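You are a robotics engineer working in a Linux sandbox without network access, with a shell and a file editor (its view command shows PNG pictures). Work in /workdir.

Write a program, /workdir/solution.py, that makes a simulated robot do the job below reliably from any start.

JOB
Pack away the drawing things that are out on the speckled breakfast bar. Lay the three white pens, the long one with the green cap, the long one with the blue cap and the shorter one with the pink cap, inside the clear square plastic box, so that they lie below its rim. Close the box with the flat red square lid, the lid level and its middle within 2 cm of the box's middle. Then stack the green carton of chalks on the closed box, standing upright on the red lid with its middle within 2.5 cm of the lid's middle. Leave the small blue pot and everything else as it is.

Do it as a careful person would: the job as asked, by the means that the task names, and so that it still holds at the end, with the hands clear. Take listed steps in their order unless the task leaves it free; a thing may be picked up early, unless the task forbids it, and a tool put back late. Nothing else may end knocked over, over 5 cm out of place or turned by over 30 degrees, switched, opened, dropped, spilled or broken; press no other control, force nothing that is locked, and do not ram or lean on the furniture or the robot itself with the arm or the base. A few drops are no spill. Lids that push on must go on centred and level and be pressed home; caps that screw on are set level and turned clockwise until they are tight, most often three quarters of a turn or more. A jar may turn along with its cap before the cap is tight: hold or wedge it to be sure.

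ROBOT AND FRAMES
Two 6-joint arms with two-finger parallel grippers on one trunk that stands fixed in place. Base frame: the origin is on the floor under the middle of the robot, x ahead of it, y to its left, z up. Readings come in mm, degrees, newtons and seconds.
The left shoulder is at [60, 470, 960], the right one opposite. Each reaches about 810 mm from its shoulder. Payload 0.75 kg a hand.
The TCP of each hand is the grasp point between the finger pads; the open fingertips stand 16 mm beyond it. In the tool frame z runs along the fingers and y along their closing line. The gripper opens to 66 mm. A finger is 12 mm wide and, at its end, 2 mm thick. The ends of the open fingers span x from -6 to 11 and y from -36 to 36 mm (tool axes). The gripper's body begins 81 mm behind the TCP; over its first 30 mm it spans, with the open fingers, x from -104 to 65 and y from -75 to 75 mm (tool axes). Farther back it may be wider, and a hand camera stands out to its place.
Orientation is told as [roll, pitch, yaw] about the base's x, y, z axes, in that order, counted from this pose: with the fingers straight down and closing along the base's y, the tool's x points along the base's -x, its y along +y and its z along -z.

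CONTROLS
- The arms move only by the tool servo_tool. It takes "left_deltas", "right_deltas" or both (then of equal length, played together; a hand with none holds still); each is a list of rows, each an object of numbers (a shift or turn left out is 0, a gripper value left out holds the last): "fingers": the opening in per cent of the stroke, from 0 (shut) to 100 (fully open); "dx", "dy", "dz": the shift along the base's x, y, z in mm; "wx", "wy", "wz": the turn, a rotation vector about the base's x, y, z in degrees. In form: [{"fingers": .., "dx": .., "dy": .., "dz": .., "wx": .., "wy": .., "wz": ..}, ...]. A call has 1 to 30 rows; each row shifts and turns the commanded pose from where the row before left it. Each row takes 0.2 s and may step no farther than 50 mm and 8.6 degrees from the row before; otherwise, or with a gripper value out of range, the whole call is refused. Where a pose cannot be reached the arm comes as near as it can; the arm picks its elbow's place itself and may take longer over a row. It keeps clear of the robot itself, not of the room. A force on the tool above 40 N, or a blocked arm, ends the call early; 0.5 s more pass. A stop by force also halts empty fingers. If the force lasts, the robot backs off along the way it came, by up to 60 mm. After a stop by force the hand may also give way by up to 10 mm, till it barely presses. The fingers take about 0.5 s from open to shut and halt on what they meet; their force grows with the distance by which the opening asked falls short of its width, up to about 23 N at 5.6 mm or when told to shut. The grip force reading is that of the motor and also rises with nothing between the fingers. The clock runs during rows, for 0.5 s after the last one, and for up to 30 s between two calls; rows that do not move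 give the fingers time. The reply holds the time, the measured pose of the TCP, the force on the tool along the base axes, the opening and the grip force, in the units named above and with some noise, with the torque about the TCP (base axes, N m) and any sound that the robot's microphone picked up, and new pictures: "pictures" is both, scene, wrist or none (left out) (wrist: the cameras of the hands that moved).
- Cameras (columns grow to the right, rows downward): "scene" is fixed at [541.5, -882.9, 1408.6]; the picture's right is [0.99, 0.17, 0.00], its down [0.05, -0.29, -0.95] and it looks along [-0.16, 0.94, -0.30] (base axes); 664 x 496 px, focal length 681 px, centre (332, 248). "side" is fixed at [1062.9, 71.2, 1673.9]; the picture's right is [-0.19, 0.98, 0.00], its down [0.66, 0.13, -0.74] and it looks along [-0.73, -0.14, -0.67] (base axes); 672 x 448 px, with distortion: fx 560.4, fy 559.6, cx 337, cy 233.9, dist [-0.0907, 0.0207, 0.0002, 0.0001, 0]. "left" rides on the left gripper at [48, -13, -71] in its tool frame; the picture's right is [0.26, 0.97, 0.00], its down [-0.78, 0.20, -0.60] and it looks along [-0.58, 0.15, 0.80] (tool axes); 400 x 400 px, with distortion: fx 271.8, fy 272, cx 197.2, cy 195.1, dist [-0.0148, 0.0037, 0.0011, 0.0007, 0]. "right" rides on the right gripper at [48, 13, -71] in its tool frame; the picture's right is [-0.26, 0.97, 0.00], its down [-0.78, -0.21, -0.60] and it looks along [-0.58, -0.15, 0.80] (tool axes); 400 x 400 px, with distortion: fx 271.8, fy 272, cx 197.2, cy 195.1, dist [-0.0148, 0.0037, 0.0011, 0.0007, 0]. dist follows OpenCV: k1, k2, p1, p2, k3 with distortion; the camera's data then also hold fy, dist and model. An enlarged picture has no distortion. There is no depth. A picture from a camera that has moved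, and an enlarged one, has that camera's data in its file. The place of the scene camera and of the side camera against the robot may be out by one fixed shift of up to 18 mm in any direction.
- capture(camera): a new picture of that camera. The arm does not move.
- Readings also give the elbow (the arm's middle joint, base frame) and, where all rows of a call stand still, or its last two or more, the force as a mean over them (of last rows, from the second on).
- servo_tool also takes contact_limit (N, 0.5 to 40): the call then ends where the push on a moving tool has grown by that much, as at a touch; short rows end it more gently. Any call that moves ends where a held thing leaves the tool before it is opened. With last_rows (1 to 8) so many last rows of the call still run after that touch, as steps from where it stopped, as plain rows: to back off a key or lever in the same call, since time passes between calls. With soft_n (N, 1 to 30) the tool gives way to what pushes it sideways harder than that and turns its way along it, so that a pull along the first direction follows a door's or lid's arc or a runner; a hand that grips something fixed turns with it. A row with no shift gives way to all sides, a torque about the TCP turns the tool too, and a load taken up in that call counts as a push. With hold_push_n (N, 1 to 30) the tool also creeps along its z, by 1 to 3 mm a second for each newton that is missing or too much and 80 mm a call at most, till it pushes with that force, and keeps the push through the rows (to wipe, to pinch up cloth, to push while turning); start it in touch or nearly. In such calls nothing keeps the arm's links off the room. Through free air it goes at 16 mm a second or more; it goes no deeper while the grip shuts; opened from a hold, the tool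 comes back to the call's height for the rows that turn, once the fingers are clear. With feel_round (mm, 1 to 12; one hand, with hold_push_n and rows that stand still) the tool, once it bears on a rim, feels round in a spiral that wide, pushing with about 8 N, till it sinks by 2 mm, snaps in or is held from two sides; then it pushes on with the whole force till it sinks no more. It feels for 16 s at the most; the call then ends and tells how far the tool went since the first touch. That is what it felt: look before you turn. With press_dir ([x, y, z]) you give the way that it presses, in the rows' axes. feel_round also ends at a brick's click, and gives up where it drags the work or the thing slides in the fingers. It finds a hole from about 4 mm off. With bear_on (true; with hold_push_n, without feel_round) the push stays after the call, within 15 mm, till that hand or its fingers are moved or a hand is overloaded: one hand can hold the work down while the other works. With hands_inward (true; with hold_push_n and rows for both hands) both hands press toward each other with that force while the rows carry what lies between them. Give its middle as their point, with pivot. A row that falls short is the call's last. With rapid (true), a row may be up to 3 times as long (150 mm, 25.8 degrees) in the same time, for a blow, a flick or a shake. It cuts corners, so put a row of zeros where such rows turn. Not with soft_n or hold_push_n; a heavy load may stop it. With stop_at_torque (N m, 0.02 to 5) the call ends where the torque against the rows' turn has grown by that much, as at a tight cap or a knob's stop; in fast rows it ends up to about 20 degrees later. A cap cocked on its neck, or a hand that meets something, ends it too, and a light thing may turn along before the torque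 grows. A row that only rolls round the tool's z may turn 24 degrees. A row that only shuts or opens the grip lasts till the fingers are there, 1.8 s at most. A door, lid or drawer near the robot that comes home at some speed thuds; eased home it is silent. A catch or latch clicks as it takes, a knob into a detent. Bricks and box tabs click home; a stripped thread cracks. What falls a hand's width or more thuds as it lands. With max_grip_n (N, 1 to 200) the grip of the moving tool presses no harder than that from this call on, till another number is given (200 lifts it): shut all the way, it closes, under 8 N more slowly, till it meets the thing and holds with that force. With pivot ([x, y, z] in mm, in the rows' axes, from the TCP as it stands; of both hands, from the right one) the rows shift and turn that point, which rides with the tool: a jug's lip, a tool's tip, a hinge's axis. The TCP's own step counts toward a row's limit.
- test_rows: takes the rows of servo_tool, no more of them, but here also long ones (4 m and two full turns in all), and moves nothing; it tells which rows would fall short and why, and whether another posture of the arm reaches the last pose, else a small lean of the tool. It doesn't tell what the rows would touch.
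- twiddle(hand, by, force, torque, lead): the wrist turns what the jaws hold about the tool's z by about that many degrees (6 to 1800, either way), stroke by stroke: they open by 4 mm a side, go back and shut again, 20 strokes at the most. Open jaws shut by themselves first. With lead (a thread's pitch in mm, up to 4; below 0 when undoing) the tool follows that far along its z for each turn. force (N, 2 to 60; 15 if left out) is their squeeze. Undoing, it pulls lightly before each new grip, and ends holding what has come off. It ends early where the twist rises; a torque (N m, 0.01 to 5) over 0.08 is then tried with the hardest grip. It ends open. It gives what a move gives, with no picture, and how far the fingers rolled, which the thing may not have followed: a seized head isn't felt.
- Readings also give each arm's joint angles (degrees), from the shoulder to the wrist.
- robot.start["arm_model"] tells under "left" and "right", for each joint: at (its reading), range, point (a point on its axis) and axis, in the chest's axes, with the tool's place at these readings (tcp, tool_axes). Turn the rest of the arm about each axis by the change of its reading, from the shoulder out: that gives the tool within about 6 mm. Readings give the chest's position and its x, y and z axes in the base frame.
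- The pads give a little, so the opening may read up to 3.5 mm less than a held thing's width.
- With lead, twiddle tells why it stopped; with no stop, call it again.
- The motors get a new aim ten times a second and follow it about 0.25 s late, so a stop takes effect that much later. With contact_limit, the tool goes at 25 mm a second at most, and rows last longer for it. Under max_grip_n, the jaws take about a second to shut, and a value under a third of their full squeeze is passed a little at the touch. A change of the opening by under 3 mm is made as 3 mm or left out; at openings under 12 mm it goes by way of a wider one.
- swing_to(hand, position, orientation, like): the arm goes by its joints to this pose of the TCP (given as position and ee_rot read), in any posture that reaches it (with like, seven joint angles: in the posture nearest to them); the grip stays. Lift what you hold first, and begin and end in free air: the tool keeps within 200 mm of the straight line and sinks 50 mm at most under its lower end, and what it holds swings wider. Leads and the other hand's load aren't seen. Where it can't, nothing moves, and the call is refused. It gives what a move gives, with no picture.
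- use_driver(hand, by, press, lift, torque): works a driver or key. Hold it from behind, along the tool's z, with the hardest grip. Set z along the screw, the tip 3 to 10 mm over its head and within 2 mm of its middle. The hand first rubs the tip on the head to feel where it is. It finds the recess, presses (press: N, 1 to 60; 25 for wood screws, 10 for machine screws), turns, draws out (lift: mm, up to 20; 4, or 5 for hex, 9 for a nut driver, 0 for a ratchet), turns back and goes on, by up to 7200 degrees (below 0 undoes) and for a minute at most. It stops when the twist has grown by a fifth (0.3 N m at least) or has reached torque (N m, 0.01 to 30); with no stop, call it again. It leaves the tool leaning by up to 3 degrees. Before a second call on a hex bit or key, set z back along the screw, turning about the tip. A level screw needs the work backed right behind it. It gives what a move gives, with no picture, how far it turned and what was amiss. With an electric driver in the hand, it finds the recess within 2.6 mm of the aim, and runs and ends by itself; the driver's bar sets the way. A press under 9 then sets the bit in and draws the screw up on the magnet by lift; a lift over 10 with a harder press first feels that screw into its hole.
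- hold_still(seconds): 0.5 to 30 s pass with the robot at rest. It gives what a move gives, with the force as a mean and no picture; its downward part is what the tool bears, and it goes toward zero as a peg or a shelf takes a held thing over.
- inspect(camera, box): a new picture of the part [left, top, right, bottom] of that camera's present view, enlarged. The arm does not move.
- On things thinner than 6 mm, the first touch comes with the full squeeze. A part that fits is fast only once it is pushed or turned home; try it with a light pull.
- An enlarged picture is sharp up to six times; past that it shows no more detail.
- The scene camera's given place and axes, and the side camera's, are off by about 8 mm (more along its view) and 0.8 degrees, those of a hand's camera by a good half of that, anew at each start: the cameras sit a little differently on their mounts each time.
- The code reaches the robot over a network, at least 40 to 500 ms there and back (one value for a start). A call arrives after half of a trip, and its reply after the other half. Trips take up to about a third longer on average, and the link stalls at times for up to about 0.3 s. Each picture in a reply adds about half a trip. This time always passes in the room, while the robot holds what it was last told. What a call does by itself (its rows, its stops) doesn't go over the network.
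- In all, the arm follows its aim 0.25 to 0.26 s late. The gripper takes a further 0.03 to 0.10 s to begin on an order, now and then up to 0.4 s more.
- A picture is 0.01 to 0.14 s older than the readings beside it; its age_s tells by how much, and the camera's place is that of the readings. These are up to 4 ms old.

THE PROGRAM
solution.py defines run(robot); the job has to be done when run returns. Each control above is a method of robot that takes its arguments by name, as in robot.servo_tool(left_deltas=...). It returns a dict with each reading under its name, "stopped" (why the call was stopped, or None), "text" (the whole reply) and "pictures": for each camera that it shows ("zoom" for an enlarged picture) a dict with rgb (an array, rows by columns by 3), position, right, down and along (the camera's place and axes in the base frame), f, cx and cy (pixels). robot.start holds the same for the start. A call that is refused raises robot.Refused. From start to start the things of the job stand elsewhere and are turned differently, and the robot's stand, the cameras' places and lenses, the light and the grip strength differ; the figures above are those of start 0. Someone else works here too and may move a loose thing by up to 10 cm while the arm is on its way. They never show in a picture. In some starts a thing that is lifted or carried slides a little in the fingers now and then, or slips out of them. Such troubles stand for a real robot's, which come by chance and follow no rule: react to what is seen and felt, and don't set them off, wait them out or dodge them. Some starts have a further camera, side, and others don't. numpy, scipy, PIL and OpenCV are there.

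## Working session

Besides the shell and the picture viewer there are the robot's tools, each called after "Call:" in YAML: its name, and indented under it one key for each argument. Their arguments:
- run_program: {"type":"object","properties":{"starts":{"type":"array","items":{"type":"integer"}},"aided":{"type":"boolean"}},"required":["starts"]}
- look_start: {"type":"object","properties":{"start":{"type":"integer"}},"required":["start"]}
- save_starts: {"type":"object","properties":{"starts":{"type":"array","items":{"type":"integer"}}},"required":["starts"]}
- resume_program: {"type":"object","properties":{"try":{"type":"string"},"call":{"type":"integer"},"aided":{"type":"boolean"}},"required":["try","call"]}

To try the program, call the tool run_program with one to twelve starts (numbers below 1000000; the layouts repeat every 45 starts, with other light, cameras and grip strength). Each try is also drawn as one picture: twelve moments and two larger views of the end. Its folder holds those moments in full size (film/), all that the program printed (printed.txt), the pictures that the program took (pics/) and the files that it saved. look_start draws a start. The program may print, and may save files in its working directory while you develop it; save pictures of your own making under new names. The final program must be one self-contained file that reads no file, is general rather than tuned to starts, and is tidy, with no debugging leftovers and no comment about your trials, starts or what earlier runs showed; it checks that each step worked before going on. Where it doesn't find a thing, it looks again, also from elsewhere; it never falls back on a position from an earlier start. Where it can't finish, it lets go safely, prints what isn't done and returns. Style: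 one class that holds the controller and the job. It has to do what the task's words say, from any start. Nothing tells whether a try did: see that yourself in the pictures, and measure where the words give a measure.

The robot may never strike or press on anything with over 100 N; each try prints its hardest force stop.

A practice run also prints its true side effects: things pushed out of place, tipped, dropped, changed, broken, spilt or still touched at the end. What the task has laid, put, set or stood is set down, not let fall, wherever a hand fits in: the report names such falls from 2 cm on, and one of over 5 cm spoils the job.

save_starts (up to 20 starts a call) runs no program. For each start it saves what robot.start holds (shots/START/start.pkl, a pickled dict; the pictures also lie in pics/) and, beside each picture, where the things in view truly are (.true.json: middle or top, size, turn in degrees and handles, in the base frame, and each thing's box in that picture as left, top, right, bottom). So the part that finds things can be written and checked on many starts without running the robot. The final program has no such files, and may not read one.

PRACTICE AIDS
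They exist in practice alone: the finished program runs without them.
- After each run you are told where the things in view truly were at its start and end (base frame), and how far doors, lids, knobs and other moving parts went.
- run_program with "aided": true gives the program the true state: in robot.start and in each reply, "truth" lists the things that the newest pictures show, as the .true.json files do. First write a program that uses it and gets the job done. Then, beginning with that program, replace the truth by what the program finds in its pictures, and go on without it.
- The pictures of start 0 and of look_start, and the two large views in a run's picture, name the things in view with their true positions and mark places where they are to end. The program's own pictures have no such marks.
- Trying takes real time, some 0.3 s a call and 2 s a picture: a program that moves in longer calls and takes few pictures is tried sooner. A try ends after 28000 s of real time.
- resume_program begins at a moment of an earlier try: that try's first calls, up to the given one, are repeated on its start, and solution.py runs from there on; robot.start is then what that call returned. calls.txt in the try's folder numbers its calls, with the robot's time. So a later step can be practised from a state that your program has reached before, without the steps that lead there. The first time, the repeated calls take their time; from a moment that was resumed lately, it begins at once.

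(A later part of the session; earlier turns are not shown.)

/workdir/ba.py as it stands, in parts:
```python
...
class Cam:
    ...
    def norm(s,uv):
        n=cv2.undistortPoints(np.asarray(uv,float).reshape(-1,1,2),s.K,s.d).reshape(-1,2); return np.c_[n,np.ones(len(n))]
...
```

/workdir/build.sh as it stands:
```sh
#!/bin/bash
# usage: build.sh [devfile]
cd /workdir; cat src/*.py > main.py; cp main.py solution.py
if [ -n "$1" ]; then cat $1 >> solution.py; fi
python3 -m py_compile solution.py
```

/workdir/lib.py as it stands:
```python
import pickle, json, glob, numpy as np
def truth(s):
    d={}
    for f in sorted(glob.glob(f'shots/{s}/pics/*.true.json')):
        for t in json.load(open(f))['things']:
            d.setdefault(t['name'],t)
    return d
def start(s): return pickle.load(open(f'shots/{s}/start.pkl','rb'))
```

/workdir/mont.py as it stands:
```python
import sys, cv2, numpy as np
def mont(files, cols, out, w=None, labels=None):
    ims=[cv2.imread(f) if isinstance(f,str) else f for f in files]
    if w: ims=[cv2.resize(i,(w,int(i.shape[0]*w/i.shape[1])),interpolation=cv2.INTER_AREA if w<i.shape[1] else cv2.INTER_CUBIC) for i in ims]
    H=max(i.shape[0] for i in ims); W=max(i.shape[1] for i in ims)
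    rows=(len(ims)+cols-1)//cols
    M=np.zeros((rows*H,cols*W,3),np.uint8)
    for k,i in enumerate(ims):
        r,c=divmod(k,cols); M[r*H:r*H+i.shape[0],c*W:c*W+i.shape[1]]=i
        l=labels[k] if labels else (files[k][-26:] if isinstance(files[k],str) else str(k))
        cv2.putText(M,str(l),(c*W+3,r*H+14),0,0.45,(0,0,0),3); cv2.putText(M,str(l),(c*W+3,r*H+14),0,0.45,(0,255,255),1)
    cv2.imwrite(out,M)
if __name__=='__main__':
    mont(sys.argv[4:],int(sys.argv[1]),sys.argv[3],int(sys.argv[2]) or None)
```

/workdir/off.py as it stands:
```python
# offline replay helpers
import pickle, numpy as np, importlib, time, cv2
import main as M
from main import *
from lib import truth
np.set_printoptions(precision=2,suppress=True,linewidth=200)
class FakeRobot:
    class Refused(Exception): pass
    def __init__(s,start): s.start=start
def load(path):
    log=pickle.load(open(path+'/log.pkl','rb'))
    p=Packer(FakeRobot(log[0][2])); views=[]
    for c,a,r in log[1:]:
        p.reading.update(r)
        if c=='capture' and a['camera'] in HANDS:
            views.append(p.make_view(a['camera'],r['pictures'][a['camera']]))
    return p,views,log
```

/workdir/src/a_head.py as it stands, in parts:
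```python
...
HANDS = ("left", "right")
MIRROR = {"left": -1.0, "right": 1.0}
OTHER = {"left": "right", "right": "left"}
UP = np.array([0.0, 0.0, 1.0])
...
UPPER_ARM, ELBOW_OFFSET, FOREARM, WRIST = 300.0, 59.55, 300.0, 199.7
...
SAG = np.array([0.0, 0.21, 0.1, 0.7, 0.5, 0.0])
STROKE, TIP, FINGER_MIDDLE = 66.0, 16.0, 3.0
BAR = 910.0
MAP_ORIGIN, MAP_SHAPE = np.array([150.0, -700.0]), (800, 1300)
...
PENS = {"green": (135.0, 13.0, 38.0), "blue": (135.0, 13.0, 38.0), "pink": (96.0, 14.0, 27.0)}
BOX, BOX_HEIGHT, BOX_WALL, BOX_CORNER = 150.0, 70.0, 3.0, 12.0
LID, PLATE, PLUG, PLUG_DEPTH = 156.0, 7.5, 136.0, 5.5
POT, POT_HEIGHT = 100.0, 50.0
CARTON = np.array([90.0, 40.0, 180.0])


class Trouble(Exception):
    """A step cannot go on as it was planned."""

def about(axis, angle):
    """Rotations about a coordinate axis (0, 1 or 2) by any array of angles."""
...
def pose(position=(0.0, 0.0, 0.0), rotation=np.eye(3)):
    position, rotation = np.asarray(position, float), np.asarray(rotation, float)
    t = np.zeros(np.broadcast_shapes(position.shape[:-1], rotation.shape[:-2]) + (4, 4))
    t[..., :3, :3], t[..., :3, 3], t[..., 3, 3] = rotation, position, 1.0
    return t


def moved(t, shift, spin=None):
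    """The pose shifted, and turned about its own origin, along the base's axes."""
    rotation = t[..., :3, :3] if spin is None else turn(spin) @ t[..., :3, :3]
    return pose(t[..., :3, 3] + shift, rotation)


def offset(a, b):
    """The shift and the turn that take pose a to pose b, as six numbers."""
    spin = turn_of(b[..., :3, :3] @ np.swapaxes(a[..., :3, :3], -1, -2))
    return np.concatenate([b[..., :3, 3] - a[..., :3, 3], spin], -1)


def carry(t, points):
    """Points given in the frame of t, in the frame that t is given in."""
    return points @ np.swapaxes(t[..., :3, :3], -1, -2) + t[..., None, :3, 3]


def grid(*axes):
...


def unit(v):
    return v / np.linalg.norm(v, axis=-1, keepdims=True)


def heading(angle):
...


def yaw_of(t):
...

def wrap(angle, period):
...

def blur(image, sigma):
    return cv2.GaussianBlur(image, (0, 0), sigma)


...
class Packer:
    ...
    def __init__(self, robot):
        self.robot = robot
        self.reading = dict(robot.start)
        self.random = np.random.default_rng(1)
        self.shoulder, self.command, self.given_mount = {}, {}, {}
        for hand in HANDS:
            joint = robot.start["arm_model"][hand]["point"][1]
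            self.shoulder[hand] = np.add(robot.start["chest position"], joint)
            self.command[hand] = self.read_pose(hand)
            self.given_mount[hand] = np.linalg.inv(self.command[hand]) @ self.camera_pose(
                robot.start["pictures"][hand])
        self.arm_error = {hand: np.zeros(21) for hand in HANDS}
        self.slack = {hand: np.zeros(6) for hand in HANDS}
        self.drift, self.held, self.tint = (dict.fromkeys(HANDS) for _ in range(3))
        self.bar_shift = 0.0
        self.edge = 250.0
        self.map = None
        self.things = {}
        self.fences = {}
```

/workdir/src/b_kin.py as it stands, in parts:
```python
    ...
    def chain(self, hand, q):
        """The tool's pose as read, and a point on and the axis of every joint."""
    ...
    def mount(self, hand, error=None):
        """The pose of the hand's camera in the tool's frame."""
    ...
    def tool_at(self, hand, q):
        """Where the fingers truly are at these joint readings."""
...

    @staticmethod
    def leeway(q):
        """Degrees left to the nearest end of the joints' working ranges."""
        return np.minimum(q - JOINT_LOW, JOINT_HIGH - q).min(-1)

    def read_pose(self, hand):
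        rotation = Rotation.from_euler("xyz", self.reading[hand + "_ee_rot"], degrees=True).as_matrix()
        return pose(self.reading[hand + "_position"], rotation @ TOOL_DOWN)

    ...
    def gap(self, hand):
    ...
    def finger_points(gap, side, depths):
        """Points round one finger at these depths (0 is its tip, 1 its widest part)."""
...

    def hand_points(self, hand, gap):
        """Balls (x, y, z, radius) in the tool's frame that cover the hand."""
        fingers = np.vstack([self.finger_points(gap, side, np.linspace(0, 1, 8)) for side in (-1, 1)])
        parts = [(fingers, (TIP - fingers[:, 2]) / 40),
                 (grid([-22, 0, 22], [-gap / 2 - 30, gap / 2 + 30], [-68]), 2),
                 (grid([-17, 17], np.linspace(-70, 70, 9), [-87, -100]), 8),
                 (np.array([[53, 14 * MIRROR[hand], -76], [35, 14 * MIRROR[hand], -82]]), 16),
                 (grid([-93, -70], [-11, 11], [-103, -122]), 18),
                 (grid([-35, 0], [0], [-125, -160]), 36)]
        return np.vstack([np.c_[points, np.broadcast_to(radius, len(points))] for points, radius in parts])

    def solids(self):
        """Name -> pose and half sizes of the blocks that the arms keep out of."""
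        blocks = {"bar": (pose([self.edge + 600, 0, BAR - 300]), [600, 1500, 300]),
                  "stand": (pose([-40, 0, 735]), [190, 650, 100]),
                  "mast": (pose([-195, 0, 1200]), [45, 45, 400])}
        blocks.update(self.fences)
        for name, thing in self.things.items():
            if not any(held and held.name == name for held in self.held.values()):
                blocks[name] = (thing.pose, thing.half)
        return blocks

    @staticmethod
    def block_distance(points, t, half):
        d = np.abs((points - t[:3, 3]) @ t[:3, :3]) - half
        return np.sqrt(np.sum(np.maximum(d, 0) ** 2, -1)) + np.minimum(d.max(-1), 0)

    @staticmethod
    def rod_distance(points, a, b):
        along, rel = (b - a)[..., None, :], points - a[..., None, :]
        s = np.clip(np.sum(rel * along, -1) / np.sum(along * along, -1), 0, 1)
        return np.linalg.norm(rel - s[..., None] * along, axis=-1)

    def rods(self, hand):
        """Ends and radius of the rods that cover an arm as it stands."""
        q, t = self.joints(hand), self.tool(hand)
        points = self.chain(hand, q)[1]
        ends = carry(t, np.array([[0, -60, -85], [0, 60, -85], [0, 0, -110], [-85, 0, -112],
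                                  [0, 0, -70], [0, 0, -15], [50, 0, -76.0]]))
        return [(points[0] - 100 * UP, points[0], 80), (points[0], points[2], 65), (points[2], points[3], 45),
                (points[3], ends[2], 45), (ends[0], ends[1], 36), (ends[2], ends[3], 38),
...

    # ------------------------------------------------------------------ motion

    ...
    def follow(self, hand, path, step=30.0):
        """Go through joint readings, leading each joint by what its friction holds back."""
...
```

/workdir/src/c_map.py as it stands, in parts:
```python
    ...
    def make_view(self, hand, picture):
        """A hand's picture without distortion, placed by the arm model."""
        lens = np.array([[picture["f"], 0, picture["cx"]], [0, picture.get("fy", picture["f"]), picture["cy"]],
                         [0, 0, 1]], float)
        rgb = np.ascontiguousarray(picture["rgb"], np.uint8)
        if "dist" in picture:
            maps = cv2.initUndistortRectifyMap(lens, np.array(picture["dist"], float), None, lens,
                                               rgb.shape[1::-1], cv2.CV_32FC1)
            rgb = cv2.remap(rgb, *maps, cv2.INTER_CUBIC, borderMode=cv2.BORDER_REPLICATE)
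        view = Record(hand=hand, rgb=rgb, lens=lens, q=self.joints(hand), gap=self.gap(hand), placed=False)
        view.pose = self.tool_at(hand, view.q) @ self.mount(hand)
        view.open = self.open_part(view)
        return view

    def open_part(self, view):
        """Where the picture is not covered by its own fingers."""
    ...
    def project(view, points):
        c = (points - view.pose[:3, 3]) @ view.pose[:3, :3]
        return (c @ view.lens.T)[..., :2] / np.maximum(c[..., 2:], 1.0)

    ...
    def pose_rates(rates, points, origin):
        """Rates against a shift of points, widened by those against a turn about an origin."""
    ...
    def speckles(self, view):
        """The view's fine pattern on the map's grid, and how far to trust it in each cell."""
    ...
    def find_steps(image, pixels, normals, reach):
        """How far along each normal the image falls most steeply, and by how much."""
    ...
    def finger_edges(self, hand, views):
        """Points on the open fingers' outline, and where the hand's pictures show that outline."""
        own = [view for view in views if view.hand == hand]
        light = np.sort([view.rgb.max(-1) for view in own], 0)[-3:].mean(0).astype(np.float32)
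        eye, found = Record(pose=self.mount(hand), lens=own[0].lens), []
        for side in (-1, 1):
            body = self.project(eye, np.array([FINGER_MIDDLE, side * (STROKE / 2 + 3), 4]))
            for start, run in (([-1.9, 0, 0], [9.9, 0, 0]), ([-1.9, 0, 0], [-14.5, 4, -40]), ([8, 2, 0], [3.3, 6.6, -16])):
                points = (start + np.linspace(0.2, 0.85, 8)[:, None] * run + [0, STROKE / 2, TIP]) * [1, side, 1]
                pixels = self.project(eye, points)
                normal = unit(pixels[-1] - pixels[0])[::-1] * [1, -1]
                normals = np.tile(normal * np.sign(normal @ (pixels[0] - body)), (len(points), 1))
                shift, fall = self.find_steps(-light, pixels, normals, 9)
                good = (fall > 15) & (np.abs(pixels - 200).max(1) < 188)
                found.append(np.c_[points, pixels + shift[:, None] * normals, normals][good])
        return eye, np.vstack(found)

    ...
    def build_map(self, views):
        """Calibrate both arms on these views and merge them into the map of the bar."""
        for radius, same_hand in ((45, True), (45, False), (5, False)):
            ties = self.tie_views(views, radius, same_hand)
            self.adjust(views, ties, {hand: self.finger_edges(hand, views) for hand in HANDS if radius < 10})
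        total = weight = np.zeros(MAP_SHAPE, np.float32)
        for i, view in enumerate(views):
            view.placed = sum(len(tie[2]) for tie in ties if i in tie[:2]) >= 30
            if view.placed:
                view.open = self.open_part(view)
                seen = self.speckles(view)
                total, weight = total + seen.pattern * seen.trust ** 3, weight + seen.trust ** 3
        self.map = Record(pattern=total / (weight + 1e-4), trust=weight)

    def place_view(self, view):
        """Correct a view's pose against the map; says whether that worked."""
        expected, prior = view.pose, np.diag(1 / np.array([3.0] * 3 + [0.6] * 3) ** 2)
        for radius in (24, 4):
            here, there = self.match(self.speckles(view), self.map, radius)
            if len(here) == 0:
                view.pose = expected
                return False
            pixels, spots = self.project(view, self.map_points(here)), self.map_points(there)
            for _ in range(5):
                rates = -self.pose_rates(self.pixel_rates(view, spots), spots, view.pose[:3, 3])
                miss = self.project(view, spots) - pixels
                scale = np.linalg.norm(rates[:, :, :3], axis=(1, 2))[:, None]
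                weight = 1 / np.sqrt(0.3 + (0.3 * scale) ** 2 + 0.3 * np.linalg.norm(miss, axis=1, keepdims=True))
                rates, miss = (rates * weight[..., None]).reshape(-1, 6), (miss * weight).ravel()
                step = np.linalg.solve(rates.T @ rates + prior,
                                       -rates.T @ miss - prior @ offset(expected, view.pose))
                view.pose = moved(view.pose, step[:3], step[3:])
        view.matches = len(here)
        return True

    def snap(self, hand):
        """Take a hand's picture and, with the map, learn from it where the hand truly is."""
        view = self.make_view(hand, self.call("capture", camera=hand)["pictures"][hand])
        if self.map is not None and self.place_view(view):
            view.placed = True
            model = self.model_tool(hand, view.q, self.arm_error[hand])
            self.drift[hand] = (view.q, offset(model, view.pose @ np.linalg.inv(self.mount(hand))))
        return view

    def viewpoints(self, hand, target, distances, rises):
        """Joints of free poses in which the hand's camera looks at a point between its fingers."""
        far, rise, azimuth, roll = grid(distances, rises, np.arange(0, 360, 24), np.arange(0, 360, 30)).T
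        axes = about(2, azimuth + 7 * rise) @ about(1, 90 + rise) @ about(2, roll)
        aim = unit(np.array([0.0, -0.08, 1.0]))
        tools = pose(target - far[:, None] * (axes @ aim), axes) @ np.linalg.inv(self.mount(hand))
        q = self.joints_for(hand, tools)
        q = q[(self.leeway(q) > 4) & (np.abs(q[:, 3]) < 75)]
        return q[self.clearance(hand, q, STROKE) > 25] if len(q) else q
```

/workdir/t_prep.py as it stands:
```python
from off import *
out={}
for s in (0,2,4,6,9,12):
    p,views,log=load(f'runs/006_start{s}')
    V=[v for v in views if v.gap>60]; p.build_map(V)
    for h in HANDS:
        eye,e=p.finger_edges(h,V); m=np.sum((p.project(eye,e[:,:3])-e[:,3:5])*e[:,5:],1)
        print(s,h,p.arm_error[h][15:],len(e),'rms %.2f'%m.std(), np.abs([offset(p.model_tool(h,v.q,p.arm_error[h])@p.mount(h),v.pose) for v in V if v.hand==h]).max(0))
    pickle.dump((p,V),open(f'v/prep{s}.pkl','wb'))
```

```bash
cd /workdir
python3 - <<'EOF'
a=open('src/a_head.py').read()
a=a.replace('''CARTON = np.array([90.0, 40.0, 180.0])
''','''CARTON = np.array([90.0, 40.0, 180.0])
HALVES = {"box": np.array([BOX, BOX, BOX_HEIGHT]) / 2, "lid": np.array([LID, LID, PLATE + PLUG_DEPTH]) / 2,
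          "pot": np.array([POT, POT, POT_HEIGHT]) / 2, "carton": CARTON / 2,
          **{name: np.array([length, width, width]) / 2 for name, (length, width, _) in PENS.items()}}
''')
a=a.replace('''def blur(image''','''def ramp(value, low, high):
    return np.clip((value - low) / (high - low), 0, 1)


def corners(half):
    return grid(*([-h, h] for h in half))


def blur(image''')
a=a.replace("self.drift, self.held, self.tint = (dict.fromkeys(HANDS) for _ in range(3))","self.drift, self.held = dict.fromkeys(HANDS), dict.fromkeys(HANDS)\n        self.tint = dict.fromkeys(HANDS, (0.06, -0.21))")
open('src/a_head.py','w').write(a)

b=open('src/b_kin.py').read()
i=b.index("    def hand_points"); j=b.index("    # ------------------------------------------------------------------ motion")
b=b[:i]+'''    def hand_points(self, hand, gap):
        """Balls (x, y, z, radius) in the tool's frame that cover the hand."""
        fingers = np.vstack([self.finger_points(gap, side, np.linspace(0, 1, 13)) for side in (-1, 1)])
        parts = [(fingers, (TIP - fingers[:, 2]) / 70),
                 (grid([-22, 0, 22], [-gap / 2 - 30, gap / 2 + 30], [-68]), 2),
                 (grid([-15, 15], np.linspace(-68, 68, 11), [-88, -99]), 8),
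                 (np.array([[53, 14 * MIRROR[hand], -76], [35, 14 * MIRROR[hand], -82]]), 16),
                 (grid([-90, -65], [-11, 11], [-103, -122]), 18),
                 (grid([-35, 0], [0], [-125, -160]), 36)]
        return np.vstack([np.c_[points, np.broadcast_to(radius, len(points))] for points, radius in parts])

    def arm_blocks(self, hand):
        """Name -> pose and half sizes of blocks that cover an arm as it stands."""
        tool, (_, points, axes) = self.tool(hand), self.chain(hand, self.joints(hand))
        parts = {"fingertips": ([3, 0, 0], [14, self.gap(hand) / 2 + 13, 16]),
                 "fingers": ([3, 0, -48], [28, self.gap(hand) / 2 + 30, 32]),
                 "rail": ([0, 0, -93], [22, 76, 13]), "palm": ([-18, 0, -102], [88, 32, 40]),
                 "wrist": ([0, 0, -185], [42, 42, 55])}
        blocks = {name: (tool @ pose(middle), np.array(half)) for name, (middle, half) in parts.items()}
        for name, a, b, size in (("upper arm", points[0], points[2], 60), ("forearm", points[2], points[3], 42)):
            frame = np.c_[unit(b - a), axes[2], np.cross(unit(b - a), axes[2])]
            blocks[name] = (pose((a + b) / 2, frame), np.array([UPPER_ARM / 2 + 35, size, size]))
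        return blocks

    def thing_blocks(self, skip=()):
        held = [load.name for load in self.held.values() if load]
        return {name: (t, HALVES[name]) for name, t in self.things.items() if name not in (*skip, *held)}

    @staticmethod
    def block_distance(points, t, half, rounding=0.0):
        """The signed distance from a block, whose upright edges may be rounded."""
        d = np.abs((points - t[:3, 3]) @ t[:3, :3]) - half
        x, y, z = d[..., 0] + rounding, d[..., 1] + rounding, d[..., 2]
        side = np.hypot(np.maximum(x, 0), np.maximum(y, 0)) + np.minimum(np.maximum(x, y), 0) - rounding
        return np.hypot(np.maximum(side, 0), np.maximum(z, 0)) + np.minimum(np.maximum(side, z), 0)

    def box_distance(self, points, inside):
        """The distance from the box taken as solid or, for what goes inside, as a well."""
        t, half = self.things["box"], HALVES["box"]
        outer = self.block_distance(points, t, half, BOX_CORNER)
        if not inside:
            return outer
        shaft = -self.block_distance(points, t, half + [-BOX_WALL, -BOX_WALL, 1000], BOX_CORNER - BOX_WALL)
        above = points[..., 2] - t[2, 3] - half[2]
        return np.where(above > 0, np.maximum(outer, np.hypot(np.maximum(shaft, 0), above)), shaft)

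    @staticmethod
    def rod_distance(points, a, b):
        along, rel = (b - a)[..., None, :], points - a[..., None, :]
        s = np.clip(np.sum(rel * along, -1) / np.sum(along * along, -1), 0, 1)
        return np.linalg.norm(rel - s[..., None] * along, axis=-1)

    def clearance(self, hand, q, gap=None, skip=(), low=False, inside=False, load=None, alone=False):
        """The least distance of the arm and its load from everything else, per row of joints.

        With low, the fingertips and the load may come down to the bar; with inside, into the box.
        With alone, the other arm is left out.
        """
        q = np.atleast_2d(q)
        if len(q) > 400:
            return np.concatenate([self.clearance(hand, part, gap, skip, low, inside, load, alone)
                                   for part in np.array_split(q, len(q) // 400 + 1)])
        tool, joints = self.tool_at(hand, q), self.chain(hand, q)[1]
        balls = self.hand_points(hand, self.gap(hand) if gap is None else gap)
        may_be_low = balls[:, 2] > -25
        load = load or self.held[hand]
        if load:
            points = carry(load.pose, grid(*(np.linspace(-h, h, 2 + int(h / 10)) for h in HALVES[load.name])))
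            balls = np.vstack([balls, np.c_[points, np.zeros(len(points))]])
            may_be_low, skip = np.r_[may_be_low, np.ones(len(points), bool)], (*skip, load.name)
        own = carry(tool, balls[:, :3])
        shoulder, elbow, wrist = joints[:, 0], joints[:, 2], joints[:, 3]
        to_self = np.minimum(self.rod_distance(own, shoulder - 90 * UP, shoulder - 60 * UP) - 85,
                             self.rod_distance(own, shoulder, elbow) - 45)
        to_forearm = self.rod_distance(own, elbow, 0.3 * elbow + 0.7 * wrist) - 22
        least = (np.minimum(to_self, 3 * to_forearm - 2 * balls[:, 3]) - balls[:, 3]).min(-1)
        s = np.linspace(0, 1, 7)[:, None]
        links = [elbow[:, None] * (1 - s) + end[:, None] * s for end in (wrist, (shoulder + elbow) / 2)]
        points = np.concatenate([own] + links, 1)
        radius = np.r_[balls[:, 3], np.full(2 * len(s), 42.0)]
        blocks = {"bar": (pose([self.edge + 600, 0, BAR - 300]), [600, 1500, 300]),
                  "stand": (pose([-40, 0, 735]), [190, 650, 100]), "mast": (pose([-195, 0, 1200]), [45, 45, 400]),
                  **self.fences, **self.thing_blocks(skip), **({} if alone else self.arm_blocks(OTHER[hand]))}
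        for name, (t, half) in blocks.items():
            d = (self.box_distance(points, inside) if name == "box" else self.block_distance(points, t, half)) - radius
            if name == "bar" and low:
                d[:, :len(balls)] += 30 * may_be_low
            least = np.minimum(least, d.min(-1))
        return least

'''+b[j:]
open('src/b_kin.py','w').write(b)

c=open('src/c_map.py').read()
c=c.replace('''        view.open = self.open_part(view)
        return view
''','''        view.open, view.blocks = self.open_part(view), self.arm_blocks(OTHER[hand])
        return view
''')
c=c.replace('''        c = (points - view.pose[:3, 3]) @ view.pose[:3, :3]
        return (c @ view.lens.T)[..., :2] / np.maximum(c[..., 2:], 1.0)''','''        c = carry(np.linalg.inv(view.pose), np.atleast_2d(points))
        return (c @ view.lens.T)[..., :2] / np.maximum(c[..., 2:], 1.0)''')
c=c.replace("body = self.project(eye, np.array([FINGER_MIDDLE, side * (STROKE / 2 + 3), 4]))","body = self.project(eye, [FINGER_MIDDLE, side * (STROKE / 2 + 3), 4])[0]")
i=c.index("        total = weight = np.zeros(MAP_SHAPE"); j=c.index("    def place_view")
c=c[:i]+'''        total, weight, power, alone = np.zeros((4, *MAP_SHAPE), np.float32)
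        tints = {hand: [] for hand in HANDS}
        for i, view in enumerate(views):
            pixels = [tie[2 + tie[:2].index(i)] for tie in ties if i in tie[:2]]
            view.placed = sum(map(len, pixels)) >= 30
            if view.placed:
                view.open = self.open_part(view)
                seen = self.speckles(view)
                share = seen.trust ** 3
                total, weight = total + share * seen.pattern, weight + share
                power, alone = power + share * seen.pattern ** 2, alone + (share * seen.pattern) ** 2
                tints[view.hand].append(self.sample(self.chroma(view, 3.0), np.vstack(pixels)))
        if min(map(len, tints.values())) < 3:
            raise Trouble("the hands' pictures do not show enough of the bar")
        self.tint = {hand: np.median(np.vstack(tints[hand]), 0) for hand in HANDS}
        self.map = Record(pattern=total / (weight + 1e-4), trust=weight)
        agreement = blur(total ** 2 - alone, 2) / (blur(weight * power - alone, 2) + 1e-5)
        width = np.sum(agreement > 0.6, 1)
        self.edge = MAP_ORIGIN[0] + np.argmax(width[:-20] * (width[20:] > 60) > 0.4 * np.maximum(width[20:], 60)) - 2

'''+c[j:]
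i=c.index("    def viewpoints")
c=c[:i]
c=c.replace('''            self.drift[hand] = (view.q, offset(model, view.pose @ np.linalg.inv(self.mount(hand))))
''','''            self.drift[hand] = (view.q, offset(model, view.pose @ np.linalg.inv(self.mount(hand))))
            seen = self.speckles(view)
            new = (self.map.trust < 0.1) & (seen.trust > 0.5) & (view.matches >= 25)
            self.map.pattern[new], self.map.trust[new] = seen.pattern[new], seen.trust[new]
''')
c=c.replace('''    @staticmethod
    def pixel_rates''','''    @staticmethod
    def sample(image, pixels):
        """The image's values at these pixels; 0 outside it."""
        columns, rows = np.moveaxis(np.int32(np.clip(np.round(pixels), -1, image.shape[1::-1])), -1, 0)
        return np.pad(image, [(0, 1), (0, 1)] + [(0, 0)] * (image.ndim - 2))[rows, columns]

    @staticmethod
    def pixel_rates''')
open('src/c_map.py','w').write(c)
EOF
cat > src/d_find.py <<'EOF'
    # ------------------------------------------------------------------ finding things

    @staticmethod
    def chroma(view, sigma):
        """Per pixel, the logarithms of red and of blue against green."""
        light = np.log(blur(view.rgb.astype(np.float32), sigma) + 8)
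        return light[..., [0, 2]] - light[..., 1:2]

    def colours(self, view):
        """Per colour of the job, how well each pixel fits it (0 to 1), the bar's own tint taken off."""
        if not hasattr(view, "colours"):
            a, b = np.moveaxis(self.chroma(view, 0.7) - np.float32(self.tint[view.hand]), -1, 0)
            grey = blur(view.rgb.astype(np.float32).mean(-1), 0.6)
            spots = cv2.morphologyEx(grey, cv2.MORPH_BLACKHAT, np.ones((7, 7), np.uint8)) / (blur(grey, 3) + 10)
            plain = 1 - ramp(cv2.morphologyEx(spots, cv2.MORPH_CLOSE, np.ones((7, 7), np.uint8)), 0.05, 0.2)
            neutral = (1 - ramp(np.abs(a + 0.3 * b), 0.08, 0.25)) * ramp(grey, 50, 80)
            green = ramp(-a - 0.6 * b, 0.1, 0.7)
            view.colours = {
                "red": ramp(a + 0.8 * np.minimum(b, 0), 0.1, 0.9),
                "green": green,
                "print": cv2.morphologyEx(green, cv2.MORPH_CLOSE, np.ones((15, 15), np.uint8)),
                "blue": ramp(np.minimum(b - 0.2, -1.2 * a - 0.05), 0, 0.4),
                "pink": ramp(np.minimum(a - 0.03, b - 0.08), 0, 0.22) * (1 - ramp(a - b, 0.2, 0.4)),
                "white": neutral * (0.7 * ramp(b, -0.02, 0.17) + 0.3 * plain)}
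        return view.colours

    @staticmethod
    def parts(name):
        """The convex parts of a thing: their corners in its own frame, and their colour."""
        half = HALVES[name]
        if name in PENS:
            ring, joint = heading(np.arange(0, 360, 45))[:, [2, 0, 1]] * half[1], PENS[name][2] - half[0]
            return [(np.vstack([ring * size + [x, 0, 0] for x in ends]), colour) for ends, size, colour in
                    (((-half[0], joint), 1.0, name), ((joint, half[0]), 0.93, "white"))]
        if name == "box":
            arc = BOX_CORNER * heading(np.linspace(0, 90, 4)) + half - [BOX_CORNER, BOX_CORNER, 0]
            return [((corners([1, 1, 1])[:, None] * arc).reshape(-1, 3), "white")]
        if name == "lid":
            return [(corners([LID / 2, LID / 2, PLATE / 2]) + PLUG_DEPTH / 2 * UP, "red")]
        return [(corners(half), "print")]

    @staticmethod
    def layers(name):
        """Level cuts through a thing: colour, height over its middle, span along x, half width, rim."""
        x, y, z = HALVES[name]
        if name in PENS:
            joint = PENS[name][2] - x
            return [(name, 0, (-x, joint), y, 8), ("white", 0, (joint, x), y, 8)]
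        return {"box": [("white", h, (-x, x), y, 30) for h in (5 - z, z - 3)],
                "lid": [("red", z, (-x, x), y, 20)],
                "carton": [("print", h, (-x, x), y, 15) for h in (10 - z, 0, z - 10)]}[name]

    @staticmethod
    def hidden(eye, points, blocks):
        """Which points lie behind one of the blocks as seen from the eye, or from each of several."""
        behind = False
        for t, half in blocks.values():
            start = ((eye - t[:3, 3]) @ t[:3, :3])[..., None, :]
            run = (points - t[:3, 3]) @ t[:3, :3] - start + 1e-6
            middle, spread = -start / run, np.abs(half / run)
            enter, leave = (middle - spread).max(-1), (middle + spread).min(-1)
            behind = behind | ((enter < leave) & (enter < 0.99) & (leave > 0))
        return behind

    def screens(self, name):
        """The things that can hide this one."""
        skip = [name, *PENS] + ["box"] * (name not in PENS or name in self.packed)
        return self.thing_blocks(skip)

    def visible(self, view, points, name):
        seen = self.sample(view.open, self.project(view, points))
        seen[seen] = ~self.hidden(view.pose[:3, 3], points[seen], {**self.screens(name), **view.blocks})
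        return seen

    def guesses(self, name, views, middle, reach):
        """The best level poses of a thing round this middle, from its colours in the views."""
        cell = 2.5 if name in PENS else 4.0
        size = np.hypot(*HALVES[name][:2]) + 30
        axes = [np.arange(-r - size, r + size, cell) + m for m, r in zip(middle, np.broadcast_to(reach, 2))]
        shape, span = tuple(map(len, axes)), np.arange(-int(size / cell), int(size / cell) + 1) * cell
        evidence = []
        for colour, height, *_ in self.layers(name):
            points = grid(*axes, [middle[2] + height])
            total, count = np.zeros((2, len(points)), np.float32)
            for view in views:
                seen = self.visible(view, points, name) & ((points[:, 0] > self.edge) | (colour != "white"))
                total[seen] += self.sample(self.colours(view)[colour], self.project(view, points[seen]))
                count += seen
            evidence.append(((total + 0.03) / (count + 0.1)).reshape(shape))
        yaws = np.arange(0, {"box": 90, "lid": 90, "carton": 180}.get(name, 360), 5)
        best, best_yaw = np.full(shape, -1.0), np.zeros(shape)
        for yaw in yaws:
            x, y, _ = (grid(span, span, [0]) @ about(2, yaw)).T.reshape(3, len(span), -1)
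            scores = []
            for image, (_, _, (low, high), half, rim) in zip(evidence, self.layers(name)):
                out = np.maximum.reduce([low - x, x - high, np.abs(y) - half])
                core, ring = 1 - ramp(out, -cell, 0), ramp(out, 0, cell) * (out < rim)
                scores.append(cv2.filter2D(image, -1, np.float32(core / core.sum() - 0.7 * ring / ring.sum())))
            score = (np.mean(scores, 0) + np.min(scores, 0)) / 2
            best_yaw[score > best] = yaw
            best = np.maximum(best, score)
        spots = grid(*axes, [middle[2]]).reshape(*shape, 3)
        best[np.any(np.abs(spots - middle)[..., :2] > reach, -1) | (spots[..., 0] < self.edge)] = -1
        found = []
        while len(found) < 3 and best.max() > 0.12:
            at = np.unravel_index(best.argmax(), shape)
            found.append(pose(spots[at], about(2, best_yaw[at])))
            best[np.linalg.norm(spots - spots[at], axis=-1) < 25] = -1
        return found

    def outline(self, view, points, spacing=4.0):
        """Points along the outline of a convex part in a view, and the outward normals in the picture."""
        pixels = self.project(view, points)
        ring = cv2.convexHull(np.float32(pixels), returnPoints=False)[:, 0]
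        spots, normals = [np.zeros((0, 3))], [np.zeros((0, 2))]
        for a, b in zip(ring, np.roll(ring, -1)):
            run = pixels[b] - pixels[a]
            n = min(int(np.linalg.norm(run) / spacing), 40)
            if n:
                spots.append(points[a] + (np.arange(n)[:, None] + 0.5) / n * (points[b] - points[a]))
                normals.append(np.tile(unit(run)[::-1] * [1, -1], (n, 1)))
        return np.vstack(spots), np.vstack(normals)

    def fit(self, name, views, start, loose=False, reach=9.0):
        """Fit a thing's outline to the views; unless loose, it stays level and at its height.

        Returns its pose, how much of the outline in sight was met, and how loosely that fixes it.
        """
        spread = np.array([15, 15, 8, 6, 6, 10] if loose else [15, 15, 0.01, 0.01, 0.01, 10])
        t, met, normal = start, 0.0, np.diag(1 / spread ** 2)
        for reach in (reach, reach, 0.6 * reach, 3.0, 2.0):
            rates, miss, count = [np.zeros((0, 6))], [np.zeros(0)], 0
            for view in views:
                for part, colour in self.parts(name):
                    points, normals = self.outline(view, carry(t, part))
                    seen = self.visible(view, points, name)
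                    if not seen.any():
                        continue
                    points, normals = points[seen], normals[seen]
                    shift, fall = self.find_steps(self.colours(view)[colour], self.project(view, points), normals, reach)
                    rate = self.pose_rates(self.pixel_rates(view, points), points, t[:3, 3])
                    good, count = fall > (0.15 if colour == "white" else 0.2), count + len(points)
                    rates.append(np.sum(rate * normals[..., None], 1)[good])
                    miss.append(shift[good])
            rates, miss, step = np.vstack(rates), np.concatenate(miss), np.zeros(6)
            for scale in (reach, reach / 2, reach / 4, max(reach / 6, 0.6)):
                weight = 0.3 / (1 + ((rates @ step - miss) / scale) ** 2) ** 2
                normal = (rates.T * weight) @ rates + np.diag(1 / spread ** 2)
                step = np.linalg.solve(normal, (rates.T * weight) @ miss - offset(start, t) / spread ** 2)
            t = moved(t, step[:3], step[3:])
            met = np.sum(np.abs(rates @ step - miss) < 1.3) / (count + 10)
        return Record(pose=t, met=met, doubt=np.sqrt(np.diag(np.linalg.inv(normal))).max())

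    def filling(self, name, views, t):
        """How well the views show the thing's colours where it would be at this pose (0 to 1)."""
        shares = []
        for part, colour in self.parts(name):
            points = carry(t, part.mean(0) + grid(*[np.linspace(-0.4, 0.4, 5)] * 3) * np.ptp(part, axis=0) * [1, 0.7, 0.7])
            values = np.concatenate([self.sample(self.colours(view)[colour], self.project(view, points))
                                     [self.visible(view, points, name)] for view in views])
            shares.append((values.sum() + 1.5) / (len(values) + 5))
        return min(shares)

EOF
sed -i 's/        self.things = {}/        self.things = {}\n        self.packed = set()/' src/a_head.py
./build.sh; python3 t_prep.py >/dev/null; cat > t_det.py <<'EOF'
from off import *
from mont import mont
import sys
NAMES={'lid':'food box lid','carton':'chalks box','box':'food box','green':'green felt pen','blue':'blue felt pen','pink':'pink marker pen'}
def draw(p,v,things,scale=1.5):
    I=cv2.resize(v.rgb[...,::-1],None,fx=scale,fy=scale,interpolation=cv2.INTER_CUBIC)
    for n,t in things.items():
        if n=='pot': continue
        for part,_ in p.parts(n):
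            P,N=p.outline(v,carry(t,part))
            for u in p.project(v,P): cv2.circle(I,tuple(np.int32(np.clip((u+.5)*scale,-9,9999))),0,(255,0,255),-1)
    return I
if __name__=='__main__':
  for s in map(int,sys.argv[1:]):
    p,V=pickle.load(open(f'v/prep{s}.pkl','rb')); T=truth(s); print(s,'edge',p.edge-T['food box lid']['centre'][0])
    for n,tn in NAMES.items():
        t0=time.time(); z=BAR+HALVES[n][2]+(50 if n=='lid' else 0)
        G=p.guesses(n,V,np.array([500,0,z]),np.array([260,450])); t1=time.time(); R=[]
        for g in G:
            f=p.fit(n,V,g,loose=n=='lid'); f.fill=p.filling(n,V,f.pose); R.append(f)
        if not R: print(n,'none'); continue
        f=max(R,key=lambda f:f.met*f.fill); p.things[n]=f.pose
        print('  ',n,f.pose[:3,3]-T[tn]['centre'],'yaw %.1f'%wrap(yaw_of(f.pose)-T[tn]['yaw'],90),'tilt',f.pose[:2,2]*57.3,'doubt %.2f'%f.doubt,[(round(r.met,2),round(float(r.fill),2)) for r in R],'%.1f %.1f'%(t1-t0,time.time()-t1))
    mont([draw(p,v,p.things) for v in V[::3]],3,f'v/det{s}.png')
    pickle.dump((p,V),open(f'v/det{s}.pkl','wb'))
EOF
python3 t_det.py 0 2 4 6 9 12 | sed 's/np.float64//g'
```

```text
0 edge -213.0
   lid [ 4.11 -2.91 -2.42] yaw 0.3 tilt [ 2.04 -1.23] doubt 0.31 [((0.89), 1.0), ((0.89), 1.0), ((0.89), 1.0)] 0.4 0.2
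   carton [ 4.42 -1.26 -0.  ] yaw 1.0 tilt [ 0. -0.] doubt 0.31 [((0.77), 0.97), ((0.77), 0.97), ((0.77), 0.97)] 0.9 0.2
   box [ 3.3  -1.96  0.  ] yaw 0.4 tilt [ 0. -0.] doubt 0.17 [((0.7), 0.99), ((0.09), 0.95), ((0.7), 0.99)] 0.7 0.3
   green [ 4.06 -3.32  0.5 ] yaw -0.7 tilt [-0. -0.] doubt 0.79 [((0.62), 0.97), ((0.3), 0.33), ((0.35), 0.18)] 2.7 0.3
   blue [ 4.3  -1.33  0.5 ] yaw 1.2 tilt [-0. -0.] doubt 1.39 [((0.71), 0.95), ((0.17), 0.77), ((0.33), 0.52)] 2.7 0.2
   pink [ 4.19 -1.98  0.  ] yaw -1.6 tilt [ 0. -0.] doubt 0.78 [((0.63), 0.97), ((0.33), 0.13), ((0.11), 0.13)] 1.9 0.3
2 edge -171.0
   lid [ 0.08  1.16 -2.14] yaw -0.4 tilt [ 1.55 -1.84] doubt 0.30 [((0.8), 0.98), ((0.8), 0.98), ((0.8), 0.98)] 0.3 0.2
   carton [ 1.04  0.68 -0.  ] yaw -1.2 tilt [ 0. -0.] doubt 0.47 [((0.96), 0.91), ((0.96), 0.91), ((0.96), 0.91)] 0.7 0.1
   box [ 0.34  2.41 -0.  ] yaw -0.5 tilt [ 0. -0.] doubt 0.13 [((0.71), 0.98), ((0.12), 0.97), ((0.26), 0.96)] 0.5 0.3
   green [0.97 3.37 0.5 ] yaw 1.1 tilt [ 0. -0.] doubt 0.66 [((0.58), 0.97), ((0.38), 0.38), ((0.33), 0.09)] 2.2 0.3
   blue [0.03 3.27 0.5 ] yaw 0.6 tilt [-0. -0.] doubt 1.06 [((0.6), 0.92), ((0.18), 0.43), ((0.5), 0.49)] 2.0 0.2
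   pink [ 1.29  2.24 -0.  ] yaw -1.6 tilt [-0. -0.] doubt 0.61 [((0.64), 0.95), ((0.36), 0.2), ((0.15), 0.2)] 1.8 0.3
4 edge -229.0
   lid [-3.21 -0.97 -3.2 ] yaw -0.5 tilt [ 1.48 -1.47] doubt 0.35 [((0.81), 1.0), ((0.84), 1.0), ((0.34), 1.0)] 0.3 0.2
   carton [-1.46 -0.51 -0.  ] yaw -1.1 tilt [0. 0.] doubt 0.28 [((0.77), 0.97), ((0.76), 0.98), ((0.77), 0.98)] 0.7 0.2
   box [-2.33  0.91  0.  ] yaw -0.3 tilt [-0. -0.] doubt 0.14 [((0.86), 0.99), ((0.12), 0.95), ((0.37), 0.99)] 0.5 0.3
   green [-1.68  2.6   0.5 ] yaw 1.1 tilt [-0.  0.] doubt 0.67 [((0.58), 0.91), ((0.4), 0.46), ((0.33), 0.16)] 2.1 0.3
   blue [-4.11  2.4   0.5 ] yaw 1.2 tilt [ 0. -0.] doubt 0.97 [((0.49), 0.91), ((0.09), 0.44), ((0.14), 0.4)] 2.1 0.2
   pink [-1.09  0.57 -0.  ] yaw -1.6 tilt [ 0. -0.] doubt 0.54 [((0.62), 0.96), ((0.31), 0.14), ((0.2), 0.27)] 1.9 0.3
6 edge -180.0
   lid [ 2.69 -0.51 -1.56] yaw 0.2 tilt [ 0.23 -1.74] doubt 0.35 [((0.89), 0.99), ((0.93), 0.99), ((0.48), 0.85)] 0.3 0.2
   carton [ 2.88  2.19 -0.  ] yaw 1.1 tilt [0. 0.] doubt 0.31 [((0.84), 0.98), ((0.84), 0.98), ((0.84), 0.98)] 0.7 0.2
   box [1.66 0.26 0.  ] yaw 0.3 tilt [0. 0.] doubt 0.12 [((0.84), 0.99), ((0.37), 0.93), ((0.37), 0.95)] 0.5 0.3
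   green [3.43 0.97 0.5 ] yaw 1.4 tilt [ 0. -0.] doubt 0.82 [((0.59), 0.95), ((0.38), 0.45), ((0.35), 0.15)] 1.9 0.3
   blue [0.93 0.83 0.5 ] yaw 1.2 tilt [ 0. -0.] doubt 0.85 [((0.61), 0.98), ((0.32), 0.42), ((0.14), 0.46)] 1.9 0.2
   pink [ 3.12  1.27 -0.  ] yaw -1.0 tilt [-0.  0.] doubt 0.81 [((0.67), 0.94), ((0.34), 0.11), ((0.0), 0.12)] 1.7 0.2
9 edge -165.0
   lid [-8.14 -0.95 -1.97] yaw -0.3 tilt [-0.04 -1.67] doubt 0.33 [((0.89), 0.99), ((0.31), 0.99), ((0.88), 0.99)] 0.3 0.2
   carton [-5.68 -2.6  -0.  ] yaw -1.0 tilt [0. 0.] doubt 0.39 [((0.95), 0.97), ((0.95), 0.97), ((0.95), 0.97)] 0.6 0.1
   box [-5.83  0.13 -0.  ] yaw -0.1 tilt [ 0. -0.] doubt 0.12 [((0.68), 0.87), ((0.27), 0.83), ((0.09), 0.85)] 0.4 0.3
   green [-5.42 -0.2   0.5 ] yaw -1.0 tilt [-0. -0.] doubt 0.70 [((0.67), 0.92), ((0.63), 0.88), ((0.33), 0.12)] 1.9 0.3
   blue [-5.14  1.22  0.5 ] yaw 0.4 tilt [ 0. -0.] doubt 1.12 [((0.64), 0.95), ((0.34), 0.4), ((0.2), 0.42)] 1.9 0.2
   pink [-4.98 -0.23 -0.  ] yaw -1.1 tilt [-0. -0.] doubt 0.57 [((0.72), 0.9), ((0.39), 0.19), ((0.0), 0.21)] 1.7 0.2
12 edge -152.0
   lid [ 9.69  5.36 -2.27] yaw 0.6 tilt [ 0.59 -0.52] doubt 0.47 [((0.68), 0.93), ((0.4), 0.83), ((0.35), 0.94)] 0.3 0.1
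   carton [ 7.31  7.9  -0.  ] yaw 0.2 tilt [-0.  0.] doubt 0.25 [((0.68), 0.96), ((0.11), 0.87), ((0.15), 0.9)] 0.6 0.2
   box [6.57 7.02 0.  ] yaw 0.8 tilt [-0. -0.] doubt 0.15 [((0.63), 0.86), ((0.25), 0.86), ((0.08), 0.88)] 0.5 0.2
   green [8.77 5.42 0.5 ] yaw 0.4 tilt [-0. -0.] doubt 0.79 [((0.81), 0.84), ((0.46), 0.41), ((0.45), 0.52)] 1.9 0.2
   blue [5.82 7.66 0.5 ] yaw 1.4 tilt [0. 0.] doubt 1.01 [((0.68), 0.88), ((0.44), 0.2), ((0.53), 0.55)] 1.8 0.2
   pink [ 8.82  9.01 -0.  ] yaw -0.3 tilt [ 0. -0.] doubt 1.19 [((0.87), 0.81), ((0.34), 0.09), ((0.53), 0.0)] 1.6 0.2
```

```bash
cd /workdir; cat > t_v.py <<'EOF'
from off import *
from mont import mont
from t_det import draw
p,V=pickle.load(open('v/det2.pkl','rb')); ims=[]
for k,n in ((1,'lid'),(9,'lid'),(13,'pink'),(13,'green'),(5,'box'),(13,'box')):
    v=V[k]; I=draw(p,v,p.things,4); c=np.int32(p.project(v,p.things[n][:3,3])[0]*4); r=200 if n in PENS else 380
    I=cv2.copyMakeBorder(I,r,r,r,r,0); c=np.clip(c,0,1599); ims.append(cv2.resize(I[c[1]:c[1]+2*r,c[0]:c[0]+2*r],(600,600),interpolation=cv2.INTER_AREA))
mont(ims,3,'v/f.png')
EOF
python3 t_v.py
```

```text
(no output)
```

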